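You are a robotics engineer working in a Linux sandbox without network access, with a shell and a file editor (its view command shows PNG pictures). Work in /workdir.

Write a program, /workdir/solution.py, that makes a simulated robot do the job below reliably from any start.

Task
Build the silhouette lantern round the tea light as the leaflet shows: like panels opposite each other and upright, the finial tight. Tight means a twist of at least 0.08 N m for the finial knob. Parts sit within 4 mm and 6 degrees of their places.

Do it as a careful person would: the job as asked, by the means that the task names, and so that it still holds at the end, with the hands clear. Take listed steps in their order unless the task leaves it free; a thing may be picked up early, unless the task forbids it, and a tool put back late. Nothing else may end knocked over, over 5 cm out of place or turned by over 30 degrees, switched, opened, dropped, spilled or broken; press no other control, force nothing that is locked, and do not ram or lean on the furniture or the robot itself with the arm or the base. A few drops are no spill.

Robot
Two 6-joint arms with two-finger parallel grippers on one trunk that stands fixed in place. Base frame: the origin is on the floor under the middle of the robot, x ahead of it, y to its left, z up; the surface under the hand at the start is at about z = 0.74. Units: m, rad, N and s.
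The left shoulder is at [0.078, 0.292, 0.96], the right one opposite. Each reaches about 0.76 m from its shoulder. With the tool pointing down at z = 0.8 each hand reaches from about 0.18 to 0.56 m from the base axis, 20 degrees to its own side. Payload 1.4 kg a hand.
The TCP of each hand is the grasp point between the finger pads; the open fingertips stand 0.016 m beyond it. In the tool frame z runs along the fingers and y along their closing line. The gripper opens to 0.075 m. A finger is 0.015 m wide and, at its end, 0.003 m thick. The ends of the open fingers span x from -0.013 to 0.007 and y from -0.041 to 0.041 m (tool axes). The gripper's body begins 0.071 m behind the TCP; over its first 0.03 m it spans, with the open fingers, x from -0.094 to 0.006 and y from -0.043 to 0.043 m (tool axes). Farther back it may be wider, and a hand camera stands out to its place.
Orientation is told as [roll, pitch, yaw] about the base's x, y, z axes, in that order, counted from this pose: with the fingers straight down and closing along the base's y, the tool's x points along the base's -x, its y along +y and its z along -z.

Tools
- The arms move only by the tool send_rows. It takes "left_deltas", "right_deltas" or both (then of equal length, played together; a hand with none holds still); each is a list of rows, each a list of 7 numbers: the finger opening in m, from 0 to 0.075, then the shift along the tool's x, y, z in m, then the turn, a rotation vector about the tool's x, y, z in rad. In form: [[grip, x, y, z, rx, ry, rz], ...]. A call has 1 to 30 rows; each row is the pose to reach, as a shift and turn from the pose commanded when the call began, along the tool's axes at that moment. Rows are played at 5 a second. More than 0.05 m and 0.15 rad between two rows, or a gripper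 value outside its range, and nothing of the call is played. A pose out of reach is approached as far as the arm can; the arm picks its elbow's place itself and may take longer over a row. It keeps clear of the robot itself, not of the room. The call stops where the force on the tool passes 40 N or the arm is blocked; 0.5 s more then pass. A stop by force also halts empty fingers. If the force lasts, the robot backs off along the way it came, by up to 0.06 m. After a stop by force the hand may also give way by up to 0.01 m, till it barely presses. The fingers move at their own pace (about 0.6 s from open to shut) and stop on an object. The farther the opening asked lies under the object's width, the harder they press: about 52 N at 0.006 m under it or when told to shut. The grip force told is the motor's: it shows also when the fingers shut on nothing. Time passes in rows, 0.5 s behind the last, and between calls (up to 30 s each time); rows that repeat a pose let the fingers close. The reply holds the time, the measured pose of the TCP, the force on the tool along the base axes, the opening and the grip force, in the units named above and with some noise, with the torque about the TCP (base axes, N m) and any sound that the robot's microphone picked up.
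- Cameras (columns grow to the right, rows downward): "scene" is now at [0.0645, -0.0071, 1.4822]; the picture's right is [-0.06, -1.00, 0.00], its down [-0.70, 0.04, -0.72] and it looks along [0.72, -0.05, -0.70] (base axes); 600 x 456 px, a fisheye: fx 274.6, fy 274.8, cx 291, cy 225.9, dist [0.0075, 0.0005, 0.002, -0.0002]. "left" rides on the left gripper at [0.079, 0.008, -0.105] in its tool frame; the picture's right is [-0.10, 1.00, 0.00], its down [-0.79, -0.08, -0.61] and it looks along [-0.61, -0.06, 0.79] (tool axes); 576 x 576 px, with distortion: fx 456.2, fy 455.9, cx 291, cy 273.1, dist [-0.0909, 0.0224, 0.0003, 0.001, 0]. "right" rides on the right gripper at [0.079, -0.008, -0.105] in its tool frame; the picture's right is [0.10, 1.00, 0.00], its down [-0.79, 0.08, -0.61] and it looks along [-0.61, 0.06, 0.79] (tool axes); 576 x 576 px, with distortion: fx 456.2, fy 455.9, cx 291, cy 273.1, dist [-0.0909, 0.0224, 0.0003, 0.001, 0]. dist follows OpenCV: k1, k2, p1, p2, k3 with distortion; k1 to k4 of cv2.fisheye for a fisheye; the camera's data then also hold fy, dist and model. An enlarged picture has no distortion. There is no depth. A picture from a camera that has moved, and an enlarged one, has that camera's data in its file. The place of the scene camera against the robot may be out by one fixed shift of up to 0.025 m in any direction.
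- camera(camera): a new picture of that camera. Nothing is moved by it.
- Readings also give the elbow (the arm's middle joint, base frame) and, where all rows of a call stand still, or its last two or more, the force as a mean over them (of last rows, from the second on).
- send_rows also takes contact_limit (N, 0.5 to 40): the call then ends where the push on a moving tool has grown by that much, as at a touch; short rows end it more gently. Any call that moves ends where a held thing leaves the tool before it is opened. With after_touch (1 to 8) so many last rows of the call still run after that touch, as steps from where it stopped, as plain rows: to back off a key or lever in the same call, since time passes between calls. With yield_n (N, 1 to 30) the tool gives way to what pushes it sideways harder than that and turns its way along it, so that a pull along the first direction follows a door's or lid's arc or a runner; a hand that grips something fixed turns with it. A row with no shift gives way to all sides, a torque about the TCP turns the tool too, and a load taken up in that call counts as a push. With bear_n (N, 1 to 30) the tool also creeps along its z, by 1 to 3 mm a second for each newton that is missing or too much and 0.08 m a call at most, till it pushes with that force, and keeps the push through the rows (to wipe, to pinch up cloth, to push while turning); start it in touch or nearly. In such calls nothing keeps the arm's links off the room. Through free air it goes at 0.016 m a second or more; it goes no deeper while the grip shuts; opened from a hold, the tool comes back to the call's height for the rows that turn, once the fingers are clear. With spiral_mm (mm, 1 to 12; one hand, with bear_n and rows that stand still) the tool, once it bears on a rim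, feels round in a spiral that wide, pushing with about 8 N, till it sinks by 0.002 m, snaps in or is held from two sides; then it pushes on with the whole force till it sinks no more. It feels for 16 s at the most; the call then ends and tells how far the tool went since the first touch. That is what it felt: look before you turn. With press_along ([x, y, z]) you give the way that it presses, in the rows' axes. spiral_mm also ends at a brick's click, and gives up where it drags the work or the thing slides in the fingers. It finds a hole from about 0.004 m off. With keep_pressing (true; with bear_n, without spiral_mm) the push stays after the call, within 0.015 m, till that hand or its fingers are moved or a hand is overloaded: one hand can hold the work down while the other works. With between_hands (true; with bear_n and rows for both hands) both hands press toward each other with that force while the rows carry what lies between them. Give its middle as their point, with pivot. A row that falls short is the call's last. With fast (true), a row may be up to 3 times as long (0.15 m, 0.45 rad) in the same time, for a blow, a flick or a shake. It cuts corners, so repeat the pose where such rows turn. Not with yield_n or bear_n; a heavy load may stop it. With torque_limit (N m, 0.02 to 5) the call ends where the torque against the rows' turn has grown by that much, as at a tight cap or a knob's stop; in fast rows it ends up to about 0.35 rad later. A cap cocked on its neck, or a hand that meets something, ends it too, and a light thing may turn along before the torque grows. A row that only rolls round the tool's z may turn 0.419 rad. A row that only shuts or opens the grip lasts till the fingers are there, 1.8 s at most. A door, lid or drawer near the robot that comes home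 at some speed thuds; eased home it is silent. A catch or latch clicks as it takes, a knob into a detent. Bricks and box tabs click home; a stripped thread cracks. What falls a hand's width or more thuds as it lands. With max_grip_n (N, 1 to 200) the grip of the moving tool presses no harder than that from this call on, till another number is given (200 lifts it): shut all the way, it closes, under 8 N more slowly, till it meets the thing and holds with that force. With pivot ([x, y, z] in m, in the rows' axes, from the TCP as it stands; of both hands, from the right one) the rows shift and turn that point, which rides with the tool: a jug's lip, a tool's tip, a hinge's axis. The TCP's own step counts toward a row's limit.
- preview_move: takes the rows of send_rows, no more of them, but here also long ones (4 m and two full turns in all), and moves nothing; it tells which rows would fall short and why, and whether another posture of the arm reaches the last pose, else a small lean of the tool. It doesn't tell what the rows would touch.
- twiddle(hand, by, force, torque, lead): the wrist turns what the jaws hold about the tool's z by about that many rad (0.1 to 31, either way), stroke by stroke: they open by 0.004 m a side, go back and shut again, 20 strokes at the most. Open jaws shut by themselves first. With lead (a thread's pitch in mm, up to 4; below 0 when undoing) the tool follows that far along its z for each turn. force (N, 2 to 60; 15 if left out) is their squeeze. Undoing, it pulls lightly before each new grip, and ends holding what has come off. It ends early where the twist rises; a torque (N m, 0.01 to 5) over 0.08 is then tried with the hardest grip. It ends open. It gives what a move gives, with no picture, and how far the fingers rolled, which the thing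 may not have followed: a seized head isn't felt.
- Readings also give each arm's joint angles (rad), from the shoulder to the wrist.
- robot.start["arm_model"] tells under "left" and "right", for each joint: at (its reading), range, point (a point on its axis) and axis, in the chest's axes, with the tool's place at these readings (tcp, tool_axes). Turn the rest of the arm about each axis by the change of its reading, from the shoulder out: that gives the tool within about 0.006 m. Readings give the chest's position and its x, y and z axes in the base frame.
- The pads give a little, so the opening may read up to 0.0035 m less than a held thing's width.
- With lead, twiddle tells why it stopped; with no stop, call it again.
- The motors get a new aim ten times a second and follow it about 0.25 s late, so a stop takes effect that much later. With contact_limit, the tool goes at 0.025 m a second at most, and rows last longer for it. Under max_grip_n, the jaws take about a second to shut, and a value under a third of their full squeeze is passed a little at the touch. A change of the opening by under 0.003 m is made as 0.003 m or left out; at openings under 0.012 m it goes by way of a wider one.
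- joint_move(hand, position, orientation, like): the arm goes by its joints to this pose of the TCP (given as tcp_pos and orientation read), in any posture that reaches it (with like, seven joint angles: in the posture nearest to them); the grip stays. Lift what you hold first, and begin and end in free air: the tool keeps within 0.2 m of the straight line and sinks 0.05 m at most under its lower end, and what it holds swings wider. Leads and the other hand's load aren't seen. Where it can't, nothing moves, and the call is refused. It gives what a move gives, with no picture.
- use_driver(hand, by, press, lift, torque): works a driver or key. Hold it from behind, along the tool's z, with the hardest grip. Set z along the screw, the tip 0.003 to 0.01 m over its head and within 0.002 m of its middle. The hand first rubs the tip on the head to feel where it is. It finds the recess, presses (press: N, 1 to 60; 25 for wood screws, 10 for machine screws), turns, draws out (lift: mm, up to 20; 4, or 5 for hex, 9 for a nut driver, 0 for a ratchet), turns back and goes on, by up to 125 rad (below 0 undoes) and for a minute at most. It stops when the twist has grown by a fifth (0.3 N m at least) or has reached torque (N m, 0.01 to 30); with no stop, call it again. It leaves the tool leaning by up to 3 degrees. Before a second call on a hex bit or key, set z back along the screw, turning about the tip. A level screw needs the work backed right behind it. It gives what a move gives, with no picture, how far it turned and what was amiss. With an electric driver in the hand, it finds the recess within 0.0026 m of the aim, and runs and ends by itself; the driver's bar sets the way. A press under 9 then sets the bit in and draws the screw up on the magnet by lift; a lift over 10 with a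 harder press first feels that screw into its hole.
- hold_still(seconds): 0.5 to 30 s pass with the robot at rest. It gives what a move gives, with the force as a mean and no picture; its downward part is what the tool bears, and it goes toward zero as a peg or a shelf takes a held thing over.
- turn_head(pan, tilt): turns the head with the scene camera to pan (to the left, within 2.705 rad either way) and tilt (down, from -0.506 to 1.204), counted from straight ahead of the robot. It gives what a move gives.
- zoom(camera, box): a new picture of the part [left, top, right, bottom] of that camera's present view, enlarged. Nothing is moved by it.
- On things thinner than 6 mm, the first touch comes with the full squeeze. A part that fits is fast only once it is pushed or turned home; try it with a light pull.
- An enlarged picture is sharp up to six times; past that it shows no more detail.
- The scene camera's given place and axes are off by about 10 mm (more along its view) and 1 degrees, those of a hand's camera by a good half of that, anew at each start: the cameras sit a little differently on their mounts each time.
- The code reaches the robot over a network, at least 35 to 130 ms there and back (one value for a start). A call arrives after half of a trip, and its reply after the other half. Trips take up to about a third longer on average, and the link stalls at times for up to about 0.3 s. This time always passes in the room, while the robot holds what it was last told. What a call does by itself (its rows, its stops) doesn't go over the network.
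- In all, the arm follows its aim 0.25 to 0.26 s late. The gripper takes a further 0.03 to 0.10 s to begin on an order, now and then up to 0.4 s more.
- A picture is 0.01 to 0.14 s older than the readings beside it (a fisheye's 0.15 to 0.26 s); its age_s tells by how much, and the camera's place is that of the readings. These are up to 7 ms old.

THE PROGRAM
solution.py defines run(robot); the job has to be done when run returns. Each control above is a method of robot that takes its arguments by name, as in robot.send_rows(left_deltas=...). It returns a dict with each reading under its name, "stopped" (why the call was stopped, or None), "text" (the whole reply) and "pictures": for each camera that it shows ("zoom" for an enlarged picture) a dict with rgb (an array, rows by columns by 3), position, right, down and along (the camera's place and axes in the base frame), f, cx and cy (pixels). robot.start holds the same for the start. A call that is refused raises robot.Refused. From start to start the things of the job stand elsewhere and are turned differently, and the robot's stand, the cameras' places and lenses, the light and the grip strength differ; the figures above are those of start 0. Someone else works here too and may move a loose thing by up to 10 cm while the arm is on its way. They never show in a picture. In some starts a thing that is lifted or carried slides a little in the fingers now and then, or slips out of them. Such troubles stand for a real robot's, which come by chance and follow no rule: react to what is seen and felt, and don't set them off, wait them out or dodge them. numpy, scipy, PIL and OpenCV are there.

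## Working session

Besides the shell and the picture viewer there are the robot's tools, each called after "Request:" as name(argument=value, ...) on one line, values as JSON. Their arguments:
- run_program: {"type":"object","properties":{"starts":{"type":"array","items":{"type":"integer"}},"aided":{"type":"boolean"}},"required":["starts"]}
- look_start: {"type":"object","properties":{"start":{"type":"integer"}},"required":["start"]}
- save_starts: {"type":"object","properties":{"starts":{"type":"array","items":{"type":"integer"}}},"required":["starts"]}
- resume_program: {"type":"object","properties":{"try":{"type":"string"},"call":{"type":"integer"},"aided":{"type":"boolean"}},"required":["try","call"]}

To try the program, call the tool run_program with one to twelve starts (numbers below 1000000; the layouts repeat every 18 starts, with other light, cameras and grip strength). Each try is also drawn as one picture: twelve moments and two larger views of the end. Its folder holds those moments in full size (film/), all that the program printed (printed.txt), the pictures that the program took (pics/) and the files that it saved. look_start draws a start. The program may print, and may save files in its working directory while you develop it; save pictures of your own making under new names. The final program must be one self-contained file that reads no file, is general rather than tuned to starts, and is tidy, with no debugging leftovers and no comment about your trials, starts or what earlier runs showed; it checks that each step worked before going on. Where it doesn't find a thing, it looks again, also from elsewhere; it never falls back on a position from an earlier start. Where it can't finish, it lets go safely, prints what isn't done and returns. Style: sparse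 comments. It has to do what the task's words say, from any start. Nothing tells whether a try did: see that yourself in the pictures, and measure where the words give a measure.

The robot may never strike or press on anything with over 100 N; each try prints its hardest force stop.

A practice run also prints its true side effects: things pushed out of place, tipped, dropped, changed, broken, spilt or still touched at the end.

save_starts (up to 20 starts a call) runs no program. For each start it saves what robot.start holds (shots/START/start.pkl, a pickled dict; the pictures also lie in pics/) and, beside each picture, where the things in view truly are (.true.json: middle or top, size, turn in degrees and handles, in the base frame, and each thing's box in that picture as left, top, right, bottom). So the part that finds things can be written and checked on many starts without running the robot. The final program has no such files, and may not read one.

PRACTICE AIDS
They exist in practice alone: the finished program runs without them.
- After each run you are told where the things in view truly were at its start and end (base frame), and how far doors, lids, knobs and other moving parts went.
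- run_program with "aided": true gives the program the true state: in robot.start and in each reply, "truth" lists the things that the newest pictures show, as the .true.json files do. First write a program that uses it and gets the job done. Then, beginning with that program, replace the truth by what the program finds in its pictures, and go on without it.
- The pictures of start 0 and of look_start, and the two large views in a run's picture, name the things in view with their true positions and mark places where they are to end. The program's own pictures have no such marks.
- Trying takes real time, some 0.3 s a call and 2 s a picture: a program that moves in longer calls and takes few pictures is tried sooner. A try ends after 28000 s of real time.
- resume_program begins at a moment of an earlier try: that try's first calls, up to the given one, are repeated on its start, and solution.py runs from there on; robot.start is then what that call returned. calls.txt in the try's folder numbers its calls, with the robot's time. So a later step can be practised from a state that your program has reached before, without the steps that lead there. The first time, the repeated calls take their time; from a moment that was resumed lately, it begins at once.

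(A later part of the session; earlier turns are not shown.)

```bash
cd /workdir; cat src/a_geom.py src/b_shape.py src/c_vision.py
```

```text
from functools import lru_cache

import numpy as np
from scipy import ndimage as ndi
from scipy.sparse.csgraph import dijkstra
from scipy.spatial import ConvexHull
from scipy.spatial.transform import Rotation

MM = 0.001
DEG = np.pi / 180
EX, EY, EZ = np.eye(3)
DOWN = np.diag([-1.0, 1.0, -1.0])


class Failed(Exception):
    pass


# ---------------------------------------------------------------- geometry

def unit(v):
    return v / np.linalg.norm(v, axis=-1, keepdims=True)


def turn(w):
    a = np.sqrt(w[0] ** 2 + w[1] ** 2 + w[2] ** 2)
    if a < 1e-12:
        return np.eye(3)
    k = np.array([[0, -w[2], w[1]], [w[2], 0, -w[0]], [-w[1], w[0], 0]]) / a
    return np.eye(3) + np.sin(a) * k + (1 - np.cos(a)) * k @ k


def turn_of(R):
    return Rotation.from_matrix(R[:3, :3]).as_rotvec()


def pose(p=(0, 0, 0), R=None):
    T = np.eye(4)
    T[:3, 3] = p
    if R is not None:
        T[:3, :3] = R
    return T


def twist(x):
    return pose(x[:3], turn(x[3:6]))


def twist_of(T):
    return np.r_[T[:3, 3], turn_of(T)]


def inv(T):
    return pose(-T[:3, :3].T @ T[:3, 3], T[:3, :3].T)


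def apply(T, P):
    return np.asarray(P, float) @ T[:3, :3].T + T[:3, 3]


def gap(A, B):
    """Shift and turn from pose A to pose B, in the outer frame."""
    return np.r_[B[:3, 3] - A[:3, 3], turn_of(B[:3, :3] @ A[:3, :3].T)]


def nudged(T, d):
    d = np.r_[d, np.zeros(6 - len(d))]
    return pose(T[:3, 3] + d[:3], turn(d[3:]) @ T[:3, :3])


def swung(T, point, w):
    """Pose T turned by the rotation vector w about a point of the outer frame."""
    return pose(point, turn(w)) @ pose(-np.asarray(point)) @ T


def between(A, B, n):
    return [nudged(A, gap(A, B) * k / n) for k in range(1, n + 1)]


def jacobian(fn, x, step=1e-6):
    y = fn(x)
    return y, np.stack([(fn(x + step * e) - y) / step for e in np.eye(len(x))], -1)


def wrap(a, period=2 * np.pi):
    return (a + period / 2) % period - period / 2


# ---------------------------------------------------------------- shapes

DARK = np.ones(3) / np.sqrt(3)
ANY = np.zeros(3)


def edge(a, b, face, out, behind=ANY, tint=ANY, step=3 * MM):
    """Samples of an edge: point, tangent, face normal, way off the face, a normal that has to
    look away from the camera, and the colour change met on leaving the face."""
    a, b = np.asarray(a, float), np.asarray(b, float)
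    n = max(1, round(np.linalg.norm(b - a) / step))
    points = a + (b - a) * (0.05 + 0.9 * (np.arange(n)[:, None] + 0.5) / n)
    return np.c_[points, np.tile(np.r_[unit(b - a), face, out, behind, tint], (n, 1))]


def outline(points, tint=ANY, folds=None, step=3 * MM):
    """The edges of a convex piece: its silhouette and, if a tint is given for them, its sharp folds."""
    hull = ConvexHull(points)
    normals, found = hull.equations[:, :3], []
    for i, corners in enumerate(hull.simplices):
        for k, j in enumerate(hull.neighbors[i]):
            cos = normals[i] @ normals[j]
            if cos < 0.9999:
                a, b = hull.points[np.delete(corners, k)]
                out = unit(normals[j] - cos * normals[i])
                found.append(edge(a, b, normals[i], out, normals[j], tint, step))
                if folds is not None and cos < 0.9 and tuple(normals[i, ::-1]) > tuple(normals[j, ::-1]):
                    found.append(edge(a, b, normals[i], out, -normals[j], folds, step))
    return np.vstack(found)


def square(centre, half, inward, tint, step):
    sign = -1 if inward else 1
    return np.vstack([edge(centre + half * (d - e), centre + half * (d + e), EZ, sign * d, ANY, tint, step)
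                      for d, e in ((EX, EY), (EY, EX), (-EX, EY), (-EY, EX))])


def box(xs, ys, zs):
    return np.array([[x, y, z] for x in xs for y in ys for z in zs]) * MM


def lathe(profile, n=36):
    a = np.arange(n) * 2 * np.pi / n
    return np.vstack([np.c_[r * np.cos(a), r * np.sin(a), np.full(n, z)] for r, z in profile]) * MM


class Shape:
    """Convex pieces, which hide and obstruct, and the edges that are looked for in pictures."""

    def __init__(self, pieces, edges=(), black=False):
        self.pieces, self.black = pieces, black
        self.planes = [np.unique(ConvexHull(p).equations.round(7), axis=0) for p in pieces]
        self.edges = np.vstack(edges) if len(edges) else np.zeros((0, 18))


class Frame:
    """A pose, in the world or on a parent; with a spread it is free to be fitted."""

    def __init__(self, T, spread=None, parent=None, shape=None):
        self.T, self.parent, self.shape = T, parent, shape
        self.spread = None if spread is None else np.asarray(spread, float) * MM
        self.support = 0.0

    def world(self):
        return self.T if self.parent is None else self.parent.world() @ self.T

    def chain(self):
        return [self] + (self.parent.chain() if self.parent else [])


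# ---------------------------------------------------------------- model fitting in pictures

class View:
    def __init__(self, picture, eye=None):
        self.rgb, self.f = picture["rgb"], picture["f"]
        self.centre = np.array([picture["cx"], picture["cy"]])
        self.size = np.array(self.rgb.shape[1::-1])
        self.eye = eye or Frame(told_pose(picture))
        self.tone = np.sqrt(self.rgb.astype(np.float32) + 4)
        self.soft = ndi.gaussian_filter(self.tone, (0.9, 0.9, 0))
        self.grain = float(np.median(np.abs(self.soft[:, 2:] - self.soft[:, :-2])))
        self.slopes = {}

    def pixels(self, world):
        P = apply(inv(self.eye.world()), world)
        return P[..., :2] / np.maximum(P[..., 2:], 1e-3) * self.f + self.centre

    def rays(self, uv):
        uv = (np.asarray(uv, float) - self.centre) / self.f
        return unit(np.concatenate([uv, np.ones_like(uv[..., :1])], -1)) @ self.eye.world()[:3, :3].T

    def holds(self, uv, margin=5):
        return ((uv > margin) & (uv < self.size - 1 - margin)).all(-1)

    def colours(self, uv):
        at = [uv[..., 1], uv[..., 0]]
        return np.stack([ndi.map_coordinates(self.soft[..., k], at, order=1, mode="nearest") for k in range(3)], -1)

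    def slope(self, blur):
        if blur not in self.slopes:
            smooth = ndi.gaussian_filter(self.tone, (blur, blur, 0))
            self.slopes[blur] = np.stack(np.gradient(smooth, axis=(1, 0)), -1) * 2.5 * blur
        return self.slopes[blur]


def told_pose(picture):
    u, _, vt = np.linalg.svd(np.array([picture["right"], picture["down"], picture["along"]]).T)
    return pose(picture["position"], u @ vt)


def ray_hits(origin, points, body, swell):
    """For rays from origin (0) through points (1): where each first enters the body, else inf."""
    back = inv(body.world())
    start = apply(back, origin)
    ways = apply(back, points) - start
    first = np.full(len(points), np.inf)
    for planes in body.shape.planes:
        height = planes[:, :3] @ start + planes[:, 3] - swell
        if (height < 0).all():
            continue
        rate = ways @ planes[:, :3].T
        t = -height / np.where(np.abs(rate) < 1e-12, 1e-12, rate)
        enter = np.where(rate < 0, t, 0).max(1)
        leave = np.where(rate >= 0, t, np.inf).min(1)
        first = np.where(enter < leave, np.minimum(first, enter), first)
    return first


def visible_edges(view, body, others):
    T, origin = body.world(), view.eye.world()[:3, 3]
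    E = body.shape.edges
    towards = unit(apply(inv(T), origin) - E[:, :3])
    E = E[((E[:, 6:9] * towards).sum(1) > 0) & ((E[:, 12:15] * towards).sum(1) <= 0)]
    E = E[view.holds(view.pixels(apply(T, E[:, :3])))]
    points = apply(T, E[:, :3])
    keep = ray_hits(origin, points, body, -0.15 * MM) > 0.999
    for other in others:
        if other is not body:
            hit = ray_hits(origin, points, other, 0)
            keep &= np.isinf(hit) if body.shape.black and other.shape.black else hit > 0.997
    return E[keep]


def projected(view, T, E):
    points = apply(T, E[:, :3])
    uv = view.pixels(points)
    along = unit(view.pixels(points + 1e-5 * E[:, 3:6] @ T[:3, :3].T) - uv)
    normal = np.c_[-along[:, 1], along[:, 0]]
    outward = view.pixels(points + 1e-5 * E[:, 9:12] @ T[:3, :3].T) - uv
    return uv, normal * np.where((normal * outward).sum(1) < 0, -1, 1)[:, None]


def contrast(change, tint):
    return np.where(tint.any(-1), (change * tint).sum(-1), np.linalg.norm(change, axis=-1))


def edge_score(view, uv, normal, tint, blur):
    """How well edges with these normals show at uv (any leading axes), from 0 to 1."""
    at = np.clip(np.rint(uv).astype(int), 0, view.size - 1)
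    slope = view.slope(blur)[at[..., 1], at[..., 0]]
    across = contrast((slope * normal[..., None, :]).sum(-1), tint)
    along = np.linalg.norm(slope[..., 0] * normal[..., 1:] - slope[..., 1] * normal[..., :1], axis=-1)
    across = np.maximum(across - along, 0)
    return across / (across + 0.8) * view.holds(uv, 0)


def best_shift(view, uv, normal, tint, reach):
    shift, pick = np.zeros(2), slice(None, None, 1 + len(uv) // 160)
    while reach > 2:
        step = max(1, int(np.ceil(reach / 18)))
        line = np.arange(-np.ceil(reach / step), np.ceil(reach / step) + 1) * step
        grid = np.stack(np.meshgrid(line, line), -1).reshape(-1, 2)
        score = edge_score(view, uv[pick] + shift + grid[:, None], normal[pick], tint[pick], 1 + (step > 1) + (step > 3))
        shift = shift + grid[np.argmax(score.mean(1) * (1 - 0.15 * (grid ** 2).sum(1) / reach ** 2))]
        reach = 1.5 * step
    return shift


def pose_scores(view, E, poses, blur):
    """The edge score of a body at each of many poses."""
    E, scores = E[::1 + len(E) // 150], []
    for T in np.array_split(inv(view.eye.world()) @ poses, 1 + len(poses) // 1500):
        P, along, out = (E[:, k:k + 3] @ T[:, :3, :3].transpose(0, 2, 1) for k in (0, 3, 9))
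        P = P + T[:, None, :3, 3]
        xy = P[..., :2] / np.maximum(P[..., 2:], 1e-3)
        normal = unit(along[..., :2] - xy * along[..., 2:])[..., ::-1] * [-1, 1]
        normal *= np.sign((normal * (out[..., :2] - xy * out[..., 2:])).sum(-1, keepdims=True))
        scores.append(edge_score(view, xy * view.f + view.centre, normal, E[:, 15:], blur).mean(1))
    return np.concatenate(scores)


def grid(*lines):
    """Poses for all combinations of shifts along x, y, z and turns about them."""
    x = np.stack(np.meshgrid(*lines, indexing="ij"), -1).reshape(-1, 6)
    poses = np.tile(np.eye(4), (len(x), 1, 1))
    poses[:, :3, 3], poses[:, :3, :3] = x[:, :3], Rotation.from_rotvec(x[:, 3:]).as_matrix()
    return poses


def span(reach, step):
    return np.arange(-round(reach / step), round(reach / step) + 1) * step


def find_edges(view, uv, normal, tint, reach):
    s = np.arange(-np.ceil(reach) - 1.5, np.ceil(reach) + 1.6, 0.5)
    along = np.c_[-normal[:, 1], normal[:, 0]][:, None]
    line = uv[:, None] + s[:, None] * normal[:, None]
    profile = sum(view.colours(line + k * along) for k in (-2.2, 0, 2.2)) / 3
    rise, s = contrast(profile[:, 4:] - profile[:, :-4], tint[:, None]), s[2:-2]
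    a, b, c = rise[:, :-2], rise[:, 1:-1], rise[:, 2:]
    merit = np.where((b >= a) & (b >= c), b * np.exp(-0.5 * (s[1:-1] / reach) ** 2), -1)
    rows, i = np.arange(len(uv)), merit.argmax(1)
    a, b, c = a[rows, i], b[rows, i], c[rows, i]
    offset = s[1:-1][i] + 0.25 * (a - c) / np.minimum(a - 2 * b + c, -1e-6)
    floor = 0.06 + 3 * view.grain
    weight = np.clip(b / floor - 1, 0, 1) * (merit[rows, i] > 0)
    return uv + np.clip(offset, s[0], s[-1])[:, None] * normal, weight


def fit(views, bodies, reach, pairs, stages=(1.0, 0.7, 0.45, 0.3, 0.3)):
    """Moves the free frames of the views and bodies till the bodies' edges lie on those of the
    pictures. reach (m) is how far a body may appear from where it is expected. Each body's
    support becomes the share of its visible edges that was found."""
    free = []
    for frame in [f for start in [v.eye for v in views] + bodies for f in start.chain()]:
        if frame.spread is not None and frame not in free:
            free.append(frame)
    priors = [f.T for f in free]
    matches = []
    for stage, width in enumerate(stages):
        matches = []
        for view, body in pairs:
            E = visible_edges(view, body, bodies)
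            if len(E) < 4:
                continue
            T = body.world()
            scale = view.f / np.linalg.norm(apply(T, E[:, :3].mean(0)) - view.eye.world()[:3, 3])
            uv, normal = projected(view, T, E)
            if stage < 2:
                uv = uv + best_shift(view, uv, normal, E[:, 15:], reach * scale / (1 + 3 * stage))
            leash = max(1.5, width * (1.2 * MM + 0.15 * reach * (stage < 2)) * scale + 0.6)
            found, weight = find_edges(view, uv, normal, E[:, 15:], leash)
            matches.append((view, body, E, found, normal, weight, leash, 0.4 + 0.12 * MM * scale))
        for _ in range(4):
            adjust(free, priors, matches)
    for body in bodies:
        body.shares = {}
    for view, body, E, found, normal, weight, _, noise in matches:
        miss = ((view.pixels(apply(body.world(), E[:, :3])) - found) * normal).sum(1)
        body.shares[view] = (((np.abs(miss) < 1.5 * noise) & (weight > 0.3)).sum(), len(E))
    for body in bodies:
        hits, total = np.sum([(0, 4), *body.shares.values()], 0)
        body.support = hits / total
    return matches


def adjust(free, priors, matches):
    if not free:
        return
    spread = np.concatenate([f.spread for f in free])
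    H = np.diag(spread ** -2)
    g = np.concatenate([twist_of(inv(T) @ f.T) for T, f in zip(priors, free)]) / spread ** 2
    for view, body, E, found, normal, weight, leash, noise in matches:
        points, eye = apply(body.world(), E[:, :3]), view.eye.world()
        P = apply(inv(eye), points)
        miss = ((P[:, :2] / P[:, 2:] * view.f + view.centre - found) * normal).sum(1)
        pull = np.c_[normal, -(normal * P[:, :2]).sum(1) / P[:, 2]] * view.f / P[:, 2:] @ eye[:3, :3].T
        J = np.zeros((len(E), len(spread)))
        for sign, start in ((1, body), (-1, view.eye)):
            for frame in start.chain():
                if frame in free:
                    F, k = frame.world(), 6 * free.index(frame)
                    J[:, k:k + 6] += sign * np.c_[pull @ F[:3, :3], np.cross(points - F[:3, 3], pull) @ F[:3, :3]]
        w = weight / (1 + (miss / (0.3 * leash)) ** 2) / noise ** 2
        H += J.T @ (J * w[:, None])
        g += J.T @ (w * miss)
    step = -np.linalg.solve(H, g)
    for k, frame in enumerate(free):
        frame.T = frame.T @ twist(step[6 * k:6 * k + 6])
```

```bash
cd /workdir; cat src/d_models.py src/e_arm.py
```

```text
# ---------------------------------------------------------------- the kit and the gripper (mm)

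SOCKET = 36 * MM
BASE_HEIGHT = 26 * MM
CORNERS = [np.array([a, b, 0]) * SOCKET for a, b in ((1, -1), (1, 1), (-1, -1), (-1, 1))]


def base_shape():
    a = np.arange(40) * np.pi / 20
    ring = [edge(r * MM * (d - 0.05 * e) + 6.2 * MM * EZ, r * MM * (d + 0.05 * e) + 6.2 * MM * EZ, EZ, s * d, s * d)
            for d, e in zip(np.c_[np.cos(a), np.sin(a), 0 * a], np.c_[-np.sin(a), np.cos(a), 0 * a])
            for r, s in ((22.6, 1), (20.4, -1))]
    holes = [square(c, 6.25 * MM, True, -DARK, 2.2 * MM) for c in CORNERS]
    return Shape([box((-54, 54), (-54, 54), (-26, 0))], [square(ANY, 54 * MM, False, ANY, 4 * MM), *holes, *ring])


def post_shape():
    """Origin at the middle of its foot."""
    tenon, shaft = box((-5.7, 5.7), (-5.7, 5.7), (0, 20)), box((-5.85, 5.85), (-5.85, 5.85), (20, 108))
    E, F = outline(tenon, DARK, step=0.8 * MM), outline(shaft, DARK, step=2.5 * MM)
    edges = [E[E[:, 2] < 0.1 * MM], E[np.abs(E[:, 5]) > 0.5][::3], F[np.abs(F[:, 5]) > 0.5]]
    crown = np.array([[5.9, -5.9], [5.9, -1.7], [3.2, -1.7], [3.2, 1.7], [5.9, 1.7], [5.9, 5.9]])
    for k in range(4):
        line = np.c_[crown, np.full(6, 108)] * MM @ turn(k * 90 * DEG * EZ)
        edges += [edge(a, b, EZ, unit(np.cross(b - a, EZ)), step=1.4 * MM) for a, b in zip(line, line[1:])]
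    return Shape([tenon, shaft], edges, black=True)


def panel_shape():
    """Origin at the middle of its lower edge, x along that edge."""
    plate = box((-32.5, 32.5), (-1.2, 1.2), (0, 86))
    return Shape([plate], [outline(plate, folds=ANY)])


def turned_shape(profiles, tint=ANY):
    pieces = [lathe(p) for p in profiles]
    return Shape([lathe(p, 12) for p in profiles], [outline(p, tint, ANY, 2.5 * MM) for p in pieces])


def roof_shape():
    hat = np.vstack([box((-48, 48), (-48, 48), (0, 5)), box((-11, 11), (-11, 11), (30,))])
    knob = turned_shape([[(13, 28), (13, 47)], [(2.7, 47), (2.7, 55)]])
    return Shape([hat] + knob.pieces, [outline(hat, ANY, ANY, 4 * MM), knob.edges])


def finger_shape(opening):
    edges = []
    for side in (1, -1):
        tip, kink, shoulder, nail, heel, back = (
            np.array([[4.5, 2.2, 14.9], [6.6, 6.3, -14.6], [7, 19.5, -46], [4.5, -0.6, 14.9], [-8.2, -0.6, 14.7],
                      [-34.6, 0.3, -18.9]]) * MM + opening / 2 * EY) * [1, side, 1]
        out = side * EY
        edges += [edge(tip, kink, EX, out, ANY, DARK), edge(kink, shoulder, EX, out, ANY, DARK),
                  edge(nail, tip, EX, EZ, ANY, DARK, 1.4 * MM), edge(nail, heel, -out, EZ, ANY, DARK),
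                  edge(heel, back, -out, -EX, ANY, DARK)]
    return Shape([], edges)


@lru_cache(None)
def gripper_shape(opening):
    y = opening / 2 - 0.6
    pieces = [box((-94, 7), (-47, 47), (-101, -71)), box((-84, -14), (-30, 30), (-205, -101)),
              box((-14, 80), (-12, 12), (-135, -123)), box((79, 111), (-22, 22), (-145, -112))]
    for side in (1, -1):
        levels = [box(xs, (side * y, side * (y + t)), zs) for xs, t, zs in (
            ((-10, 6), 4, (16,)), ((-34, 7), 8, (-14.6,)), ((-62, 8), 20, (-42,)), ((-94, 8), 28, (-54, -72)))]
        pieces += [np.vstack(pair) for pair in zip(levels, levels[1:])]
    return Shape(pieces, black=True)


BASE, POST, PANEL, ROOF = base_shape(), post_shape(), panel_shape(), roof_shape()
LIGHT = turned_shape([[(19, 0), (19, 18)], [(2, 18), (3.6, 24), (0.6, 35)]])
FINIAL = turned_shape([[(11.5, 0), (11.5, 8)], [(9, 9), (13, 15), (13, 20), (7.5, 28), (2.7, 31)]])
RACK = Shape([box((-15, 15), (-88, 88), (0, 24))])
HOLDER = Shape([box((-25, 25), (-8, 8), (0, 14))])
BOARD = Shape([box((-400, 400), (-700, 700), (-50, 0))])
TRUNK = Shape([box((-200, 110), (-170, 170), (0, 1600))])


# ---------------------------------------------------------------- arms

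JOINTS = [0, 1, 3, 4, 5, 6]
OPEN = 0.075
LEVER = np.array([1, 1, 1, 0.15, 0.15, 0.15])
STIFFNESS = np.array([80, 80, 80, 10, 10, 10])


def upright(yaw, lean):
    """Tool axes with the closing line level, the camera behind and the fingers leaning ahead."""
    return turn(yaw * EZ) @ turn(-lean * EY) @ DOWN


def framing(lens, eye, points, margin):
    """The square part of a camera's picture that holds these points."""
    P = apply(inv(eye), points)
    xy = P[:, :2] / np.maximum(P[:, 2:], 0.01)
    r = np.maximum(np.linalg.norm(xy, axis=1, keepdims=True), 1e-9)
    if lens["model"] == "fisheye":
        xy = xy * np.arctan(r) / r
    else:
        xy = xy * (1 + lens["dist"][0] * np.minimum(r, 1) ** 2 + lens["dist"][1] * np.minimum(r, 1) ** 4)
    size = np.array(lens["rgb"].shape[1::-1])
    uv = np.clip(xy * lens["f"] + [lens["cx"], lens["cy"]], 0, size)
    side = np.ptp(uv, axis=0).max() + 2 * margin * lens["f"] / max(P[:, 2].mean(), 0.05)
    side = np.clip(side, 70, size.min())
    corner = np.clip((uv.min(0) + uv.max(0) - side) / 2, 0, size - side)
    return [float(c) for c in (*corner, *(corner + side))]


class Arm:
    def __init__(self, robot, name):
        self.robot, self.name, self.side = robot, name, 1 if name == "left" else -1
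        model, chest = robot.start["arm_model"][name], np.array(robot.start["chest position"])
        self.zero = np.array(model["at"])[JOINTS]
        self.points = np.array(model["point"])[JOINTS] + chest
        self.axes = unit(np.array(model["axis"])[JOINTS])
        self.low, self.high = np.array(model["range"])[JOINTS].T
        u, _, vt = np.linalg.svd(np.array(model["tool_axes"]).T)
        self.rest = pose(np.array(model["tcp"]) + chest, u @ vt)
        self.errors, self.sightings, self.patch = np.zeros(15), [], np.eye(4)
        self.hand, self.load = Frame(np.eye(4)), None
        self.note(robot.start)
        self.lens = robot.start["pictures"][name]
        self.eye = Frame(inv(self.told) @ told_pose(self.lens), parent=self.hand)
        self.command, self.aim, self.grip = self.told, self.q, OPEN
        self.sag = np.array([0, -4, -3, 0, 0, 0]) * MM
        self.drag = np.array([9, 23, 15, 14, 11, 12]) * MM

    def links(self, q):
        T, axes, points = np.eye(4), [], []
        for axis, point, angle in zip(self.axes, self.points, q - self.zero):
            axes.append(T[:3, :3] @ axis)
            points.append(apply(T, point))
            R = turn(axis * angle)
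            T = T @ pose(point - R @ point, R)
        return T @ self.rest, np.array(axes), np.array(points)

    def forward(self, q):
        return self.links(q)[0]

    def rates(self, q):
        T, axes, points = self.links(q)
        return T, np.r_[np.cross(axes, T[:3, 3] - points).T, axes.T]

    def inverse(self, goal, q):
        for _ in range(25):
            T, J = self.rates(q)
            miss = gap(T, goal)
            if np.abs(miss).max() < 2e-6:
                return q
            q = q + np.clip(np.linalg.solve(J.T @ J + 1e-6 * np.eye(6), J.T @ miss), -0.4, 0.4)
        return None

    def modelled(self, q, errors):
        return pose(errors[6:9]) @ self.forward(q + errors[:6]) @ twist(errors[9:])

    def tool(self, q):
        """Where the tool truly is at these joint readings, as far as the camera has told."""
        return self.modelled(q, self.errors) @ self.patch

    def leeway(self, q):
        return min((q - self.low).min(), (self.high - q).min(), q[2] - 0.25)

    def joints(self, goal, near=None, margin=0.02):
        if near is None:
            bearing = np.arctan2(*(goal[:3, 3] - self.points[0])[1::-1])
            yaw = np.arctan2(-goal[0, 1], goal[1, 1])
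            near = np.array([-self.side * bearing, 0.8, 1.1, 1.2, 1.57, self.side * wrap(yaw - bearing)])
        e = self.errors
        q = self.inverse(pose(-e[6:9]) @ goal @ inv(twist(e[9:]) @ self.patch), near + e[:6])
        return None if q is None or self.leeway(q - e[:6]) < margin else q - e[:6]

    def learn(self, lasting=True):
        """Takes in the hand's pose as a picture has just shown it."""
        if lasting:
            self.sightings = [s for s in self.sightings if np.abs(s[0] - self.q).max() > 0.06][-19:]
            self.sightings.append((self.q, self.hand.T))
            spread = np.array([50] * 6 + [15] * 3 + [2.5] * 3 + [8] * 3) * MM

            def misses(errors):
                rows = [gap(self.modelled(q, errors), T) * LEVER / (0.8 * MM) for q, T in self.sightings]
                return np.concatenate(rows + [errors / spread])

            for _ in range(2 if len(self.sightings) < 4 else 1):
                miss, J = jacobian(misses, self.errors)
                self.errors = self.errors - np.linalg.lstsq(J, miss, rcond=None)[0]
        self.patch = inv(self.modelled(self.q, self.errors)) @ self.hand.T

    def note(self, reply):
        R = Rotation.from_euler("xyz", reply[self.name + "_orientation"]).as_matrix()
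        self.told = pose(reply[self.name + "_tcp_pos"], R @ DOWN)
        read = np.array(reply[self.name + "_joint angles"])[JOINTS]
        q = self.inverse(self.told, read)
        self.q = read if q is None else q
        self.width = reply[self.name + "_gripper_width"]
        self.hand.T, self.hand.shape = self.tool(self.q), gripper_shape(round(self.width / MM))
        self.reply = reply

    def jump(self, q):
        """Goes there by the joints, which also makes the commanded pose known."""
        T = self.forward(q)
        angles = Rotation.from_matrix(T[:3, :3] @ DOWN).as_euler("xyz")
        self.note(self.robot.joint_move(hand=self.name, position=T[:3, 3].tolist(), orientation=angles.tolist(),
                                        like=np.insert(q, 2, 0).tolist()))
        self.command, self.aim = T, q

    def play(self, aims, rest=1, **options):
        """Sends joint aims as rows; says whether all were played."""
        rows, last = [], self.aim
        for aim in aims:
            aim = np.clip(aim, self.low + 0.004, self.high - 0.004)
            step = gap(self.forward(last), self.forward(aim))
            n = int(max(np.linalg.norm(step[:3]) / 0.04, np.linalg.norm(step[3:]) / 0.13)) + 1
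            rows += list(np.linspace(last, aim, n + 1)[1:])
            last = aim
        rows += [last] * rest
        for k in range(0, len(rows), 30):
            part = rows[k:k + 30]
            deltas = [[self.grip, *twist_of(inv(self.command) @ self.forward(q))] for q in part]
            reply = self.robot.send_rows(**{self.name + "_deltas": deltas}, **options)
            self.note(reply)
            if reply["stopped"] or "out of reach" in reply["text"]:
                self.command, self.aim = self.told, self.q
                return False
            self.command, self.aim = self.forward(part[-1]), part[-1]
        return True

    def follow(self, path, loads=None):
        """Moves through joint positions, leading each joint by what its friction and its load take."""
        aims, last, way = [], self.q, np.zeros(6)
        for k, q in enumerate(path):
            ahead = path[min(k + 3, len(path) - 1)] - last
            way = np.where(np.abs(ahead) > 0.0012, np.sign(ahead), way)
            aims.append(q + self.sag + way * self.drag + (0 if loads is None else loads[k] / STIFFNESS))
            last = q
        first, done = self.q, self.play(aims)
        if done and loads is None:
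            miss = np.clip(last - self.q, -0.008, 0.008) * (np.abs(last - first) > 0.003)
            self.sag, self.drag = self.sag + 0.2 * miss, np.clip(self.drag + 0.12 * miss * way, 0.004, 0.04)
        return done

    def path(self, poses):
        qs = [self.q]
        for T in poses:
            qs.append(self.joints(T, qs[-1], 0.0))
            if qs[-1] is None:
                raise Failed("a pose is out of reach")
        return qs[1:]

    def slide(self, goal, step=8 * MM):
        n = int(np.abs(gap(self.hand.T, goal) * LEVER).max() / step) + 2
        return self.follow(self.path(between(self.hand.T, goal, n)))

    def press(self, poses, point, force, start=None):
        """Goes through the poses while a point of the hand pushes with a force that grows from start."""
        path = self.path(poses)
        forces = np.linspace(force if start is None else start, force, len(path) + 1)[1:]
        loads = []
        for q, F in zip(path, forces):
            T, J = self.rates(q)
            loads.append(J.T @ np.r_[F, np.cross(T[:3, :3] @ point, F)])
        return self.follow(path, loads)

    def relax(self):
        self.play([self.q + self.sag])

    def set_grip(self, opening, **options):
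        self.grip = float(opening)
        self.play([], **options)

    def view(self, points, margin):
        corners = framing(self.lens, self.eye.world(), points, margin)
        return View(self.robot.zoom(camera=self.name, box=corners)["pictures"]["zoom"], self.eye)

    def calibrate(self):
        """Finds the camera's place on the gripper from the fingers' outlines."""
        shots = []
        for opening in (0.04, OPEN):
            self.set_grip(opening)
            self.play([], rest=3)
            picture = self.robot.zoom(camera=self.name, box=[40, 76, 540, 576])["pictures"]["zoom"]
            shots.append((picture, finger_shape(self.width)))
        best = None
        for depth in (0, -8 * MM, 8 * MM):
            eye = Frame(self.eye.T @ pose(depth * EZ), [4, 4, 8, 7, 7, 7])
            views = [View(picture, eye) for picture, _ in shots]
            fingers = [Frame(np.eye(4), shape=shape) for _, shape in shots]
            fit(views, fingers, 14 * MM, list(zip(views, fingers)))
            support = min(f.support for f in fingers)
            if best is None or support > best[0]:
                best = support, eye.T
        if best[0] > 0.6:
            self.eye.T = best[1]
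        return best[0] > 0.6
```

```bash
cd /workdir; cat src/f_room.py src/g_job.py src/h_uses.py
```

```text
# ---------------------------------------------------------------- keeping clear

def placed(shape, T):
    R = T[:3, :3]
    return [(apply(T, points), np.c_[planes[:, :3] @ R.T, planes[:, 3] - planes[:, :3] @ R.T @ T[:3, 3]])
            for points, planes in zip(shape.pieces, shape.planes)]


@lru_cache(None)
def beam(length):
    return Shape([box((-34, length + 34), (-36, 36), (-34, 34))])


def limbs(arm, q):
    """Upper arm, forearm and the two parts of the wrist."""
    _, axes, points = arm.links(q + arm.errors[:6])
    points, pieces = points + arm.errors[6:9], []
    wrist = points[4] + axes[4] * ((points[5] - points[4]) @ axes[4])
    for a, b in ((points[1], points[2]), (points[2], points[3]), (points[3], wrist), (wrist, points[4])):
        x = unit(b - a)
        pieces += placed(beam(round(np.linalg.norm(b - a) / MM)), pose(a, np.c_[x, axes[1], np.cross(x, axes[1])]))
    return pieces


class Room:
    """What one arm has to keep clear of."""

    def __init__(self, arm, bodies, other=None):
        self.arm, self.known = arm, {}
        self.pieces = [p for b in bodies if arm.hand not in b.chain() for p in placed(b.shape, b.world())]
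        if other:
            self.pieces += limbs(other, other.q)
        self.low = np.array([p.min(0) for p, _ in self.pieces])
        self.high = np.array([p.max(0) for p, _ in self.pieces])

    def distance(self, pieces, enough=0.05):
        least = enough
        for points, planes in pieces:
            apart = np.maximum(self.low - points.max(0), points.min(0) - self.high).max(1)
            for k in np.flatnonzero(apart < least):
                corners, faces = self.pieces[k]
                least = min(least, max(apart[k], ((points @ faces[:, :3].T).min(0) + faces[:, 3]).max(),
                                       ((corners @ planes[:, :3].T).min(0) + planes[:, 3]).max()))
        return least

    def clearance(self, q, opening=None):
        """The least distance of the arm from the rest: as it is, or without a load at this opening."""
        arm, T = self.arm, self.arm.tool(q)
        pieces = placed(arm.hand.shape if opening is None else gripper_shape(round(opening / MM)), T)
        if arm.load and opening is None:
            pieces += placed(arm.load.shape, T @ arm.load.T)
        folded = min(np.hypot(*(points[:, :2] - arm.points[0, :2]).T).min() for points, _ in pieces[:4]) - 0.09
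        return min(self.distance(pieces + limbs(arm, q)), folded)

    def trouble(self, T, opening):
        """How awkward a pose of the hand is; inf where it can't be taken."""
        key = (T.round(4) + 0.0).tobytes(), opening
            q = self.arm.joints(T, margin=0.04)
            clearance = -1 if q is None else self.clearance(q, opening)
            self.known[key] = np.inf if clearance < 1.5 * MM else (
                3 * max(0, 1 - clearance / 0.012) ** 2 + 3 * max(0, 1 - self.arm.leeway(q) / 0.25) ** 2)

    def steps(self, a, b):
        n = int(np.abs((b - a) * [0.5, 0.5, 0.4, 0.3, 0.3, 0.15]).max() / 0.014) + 1
        return np.linspace(a, b, n + 1)[1:]

    def route(self, start, goal, margin=0.025):
        """Joint positions to pass on a clear way, or None."""
        arm = self.arm
        ends = [(arm.tool(q), self.clearance(q)) for q in (start, goal)]

        def clear(a, b):
            for q in self.steps(a, b)[::-1]:
                T = arm.tool(q)
                need = min(c - MM + 0.2 * np.linalg.norm(gap(T, E) * LEVER) for E, c in ends)
                if self.clearance(q) < min(need, margin):
                    return False
            return True

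        if clear(start, goal):
            return [goal]
        rng, nodes = np.random.default_rng(1), [start, goal]
        for k in range(40):
            T = ends[k % 2][0] if k < 16 else arm.tool(start + rng.random() * (goal - start))
            size = 0.3 + k / 30
            back = unit((arm.points[0] - T[:3, 3]) * [1, 1, 0])
            shift = EZ * rng.uniform(0.04, 0.16) + back * rng.uniform(0, 0.08) + rng.normal(size=3) * 0.03
            q = arm.joints(nudged(T, np.r_[shift, np.cross(EZ, back) * rng.uniform(0, 0.3)] * size))
            if q is not None and self.clearance(q) > margin:
                nodes.append(q)
        cost = np.array([[np.linalg.norm((a - b) * [1, 1, 1, 0.6, 0.6, 0.3]) + 0.15 for a in nodes] for b in nodes])
        tried = set()
        while True:
            total, before = dijkstra(cost, indices=0, return_predecessors=True)
            if np.isinf(total[1]):
                return None
            way = [1]
            while way[0]:
                way.insert(0, before[way[0]])
            for a, b in zip(way, way[1:]):
                if (a, b) not in tried and not clear(nodes[a], nodes[b]):
                    cost[a, b] = cost[b, a] = 0
                    break
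                tried.add((a, b))
            else:
                return [nodes[k] for k in way[1:]]


# ---------------------------------------------------------------- looking and moving

LOOSE = [10, 10, 10, 30, 30, 30]


def corners_of(body):
    return apply(body.world(), np.vstack(body.shape.pieces))


class Bench:
    def __init__(self, robot):
        self.robot = robot
        self.arms = [Arm(robot, "left"), Arm(robot, "right")]
        self.things, self.base, self.trunk = [], None, Frame(np.eye(4), shape=TRUNK)

    def other(self, arm):
        return self.arms[arm is self.arms[0]]

    def bodies(self):
        return self.things + [arm.hand for arm in self.arms] + [self.trunk]

    def room(self, arm, without=()):
        return Room(arm, [b for b in self.bodies() if b not in without], self.other(arm))

    def travel(self, arm, q):
        room = self.room(arm)
        way = room.route(arm.q, q) or room.route(arm.q, q, 0.012)
        if way is None:
            raise Failed("no clear way for the %s arm" % arm.name)
        path = np.vstack([room.steps(a, b) for a, b in zip([arm.q] + way, way)])
        keep = sorted({0, *range(1, len(path), 2), *range(max(len(path) - 3, 0), len(path))})
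        return arm.follow(list(path[keep]))

    def park(self, arm):
        self.travel(arm, arm.joints(pose([0.24, arm.side * 0.42, 1.0], upright(0, 0))))

    def measure(self, views, free, reach, fixed=()):
        """Fits the frames in free, each within its spread, to the edges of those and the fixed bodies."""
        for frame, spread in free.items():
            frame.spread = np.asarray(spread, float) * MM
        shown = [b for b in [*free, *fixed] if b.shape and len(b.shape.edges)]
        fit(views, self.bodies(), reach, [(v, b) for v in views for b in shown])
        for frame in free:
            frame.spread = None
        return min(b.support for b in shown)

    def anchor(self, arm, reach=0.012, spread=LOOSE):
        """Finds the hand's true pose from the base in its picture."""
        view = arm.view(corners_of(self.base), reach + 0.004)
        if self.measure([view], {arm.hand: spread}, reach, [self.base]) < 0.5:
            arm.note(arm.reply)
            return False
        arm.learn()
        return True

    def vantage(self, arm, point, bearings, leans, distances, wanted=None):
        """The best clear place from which the hand's camera sees a point."""
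        room, best = self.room(arm), (-np.inf, None)
        for yaw in bearings:
            for lean in leans:
                for distance in distances:
                    R = upright(yaw * DEG, lean * DEG)
                    sight = np.array([-np.sin(25 * DEG), 0, np.cos(25 * DEG)])
                    T = pose(point - R @ (arm.eye.T[:3, 3] + distance * sight), R)
                    q = arm.joints(T, margin=0.08)
                    if q is None or room.clearance(q) < 0.03:
                        continue
                    eye = apply(T, arm.eye.T[:3, 3])
                    targets = np.array([point]) if wanted is None else wanted
                    hidden = np.any([ray_hits(eye, targets, b, 0) < 0.97 for b in self.bodies() if b is not arm.hand], 0)
                    rank = bearings.index(yaw) + leans.index(lean) + distances.index(distance)
                    best = max(best, (-hidden.mean() - 0.02 * rank, q), key=lambda pair: pair[0])
        return best[1]

    def plan(self, part, grips, uses, opening, rise):
        """The least awkward arm, grip (the hand's pose on the part) and use (poses that the part is to take)."""
        best = np.inf, None
        for arm in self.arms:
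            room = Room(arm, [b for b in self.things if b not in (part, self.board, self.base)] + [self.trunk])
            for cost, grip in sorted(grips, key=lambda g: g[0]):
                T = part.world() @ grip
                if cost >= best[0] or np.linalg.norm(T[:3, 3] - arm.points[1]) > 0.62:
                    continue
                cost += 3 * np.linalg.norm(T[:3, 3] - arm.points[1])
                for height in (0, rise / 2, rise):
                    cost += room.trouble(nudged(T, height * EZ), opening[0]) if cost < best[0] else 0
                for extra, poses, use in uses:
                    total = cost + extra
                    for P in poses:
                        total += room.trouble(P @ grip, opening[1]) if total < best[0] else 0
                    if total < best[0]:
                        best = total, (arm, grip, use)
        if best[1] is None:
            raise Failed("no way to take and place a part")
        self.cost = best[0]
        return best[1]


# ---------------------------------------------------------------- grips and the poses of each fitting

LEANS = (0, 10, 20, 30, 40, 50, -10, -20)
QUARTERS = [turn(k * 90 * DEG * EZ) for k in range(4)]


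def grip_at(x, height, yaw, lean):
    """The hand's pose on an upright part, with the lowest corner of the fingertips at this height."""
    middle = [x, 0, height + 0.007 * abs(np.sin(lean * DEG))]
    return pose(R=turn(yaw * DEG * EZ)) @ pose(middle, upright(0, lean * DEG)) @ pose([0.001, 0, -0.016])


def grips_round(height, yaws):
    return [((lean / 35) ** 2, grip_at(0, height, yaw, lean)) for lean in LEANS for yaw in yaws]


def grips_flat():
    return [((lean / 35) ** 2 - 20 * x, grip_at(x, 0.062, yaw, lean))
            for lean in LEANS[:6] for yaw in (0, 180) for x in (0, -0.007, -0.014)]


def post_pose(socket, way, slack, height, tilt):
    """A post leaning towards a corner of its socket, with its low corner slack short of it at a height."""
    corner = 5.7 * MM * way
    return socket @ pose(corner - slack * way + height * EZ, turn(np.cross(EZ, unit(way)) * tilt * DEG)) @ pose(-corner)


def panel_pose(slot, x, y, z, roll):
    """A panel with its first corner at x, y, z (mm) of the slot and the other corner raised."""
    return slot @ pose(np.array([x, y, z]) * MM, turn(-roll * DEG * EY)) @ pose(32.5 * MM * EX)


def light_uses(base):
    poses = [base @ pose(R=turn(yaw * DEG * EZ)) for yaw in range(0, 360, 15)]
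    return [(0, [T, nudged(T, 0.03 * EZ)], T) for T in poses]


def post_uses(base, corner):
    uses = []
    for R in QUARTERS:
        socket = base @ pose(corner, R)
        for way in np.sign(CORNERS):
            poses = [post_pose(socket, way, 2.5 * MM, 0.018, 10), socket, nudged(socket, -0.02 * EZ)]
            uses.append((0, poses, (socket, way)))
    return uses


def panel_uses(base, side):
    slots = [base @ pose(side * SOCKET, R) for R in QUARTERS if abs(R[:, 0] @ side) < 0.5]
    return [(0, [slot, panel_pose(slot, -26.5, 0, 100, 12), panel_pose(slot, -32.5, 0, 80, 0)], slot) for slot in slots]


def roof_uses(base):
    poses = [base @ pose(0.084 * EZ, R) for R in QUARTERS]
    return [(0, [T, nudged(T, 0.02 * EZ)], T) for T in poses]


def finial_uses(top):
    poses = [top @ pose(R=turn(yaw * DEG * EZ)) for yaw in range(0, 360, 15)]
    return [(0, [nudged(T, 0.02 * EZ), swung(T, T[:3, 3], -0.6 * EZ), swung(T, T[:3, 3], 0.6 * EZ)], T) for T in poses]
```

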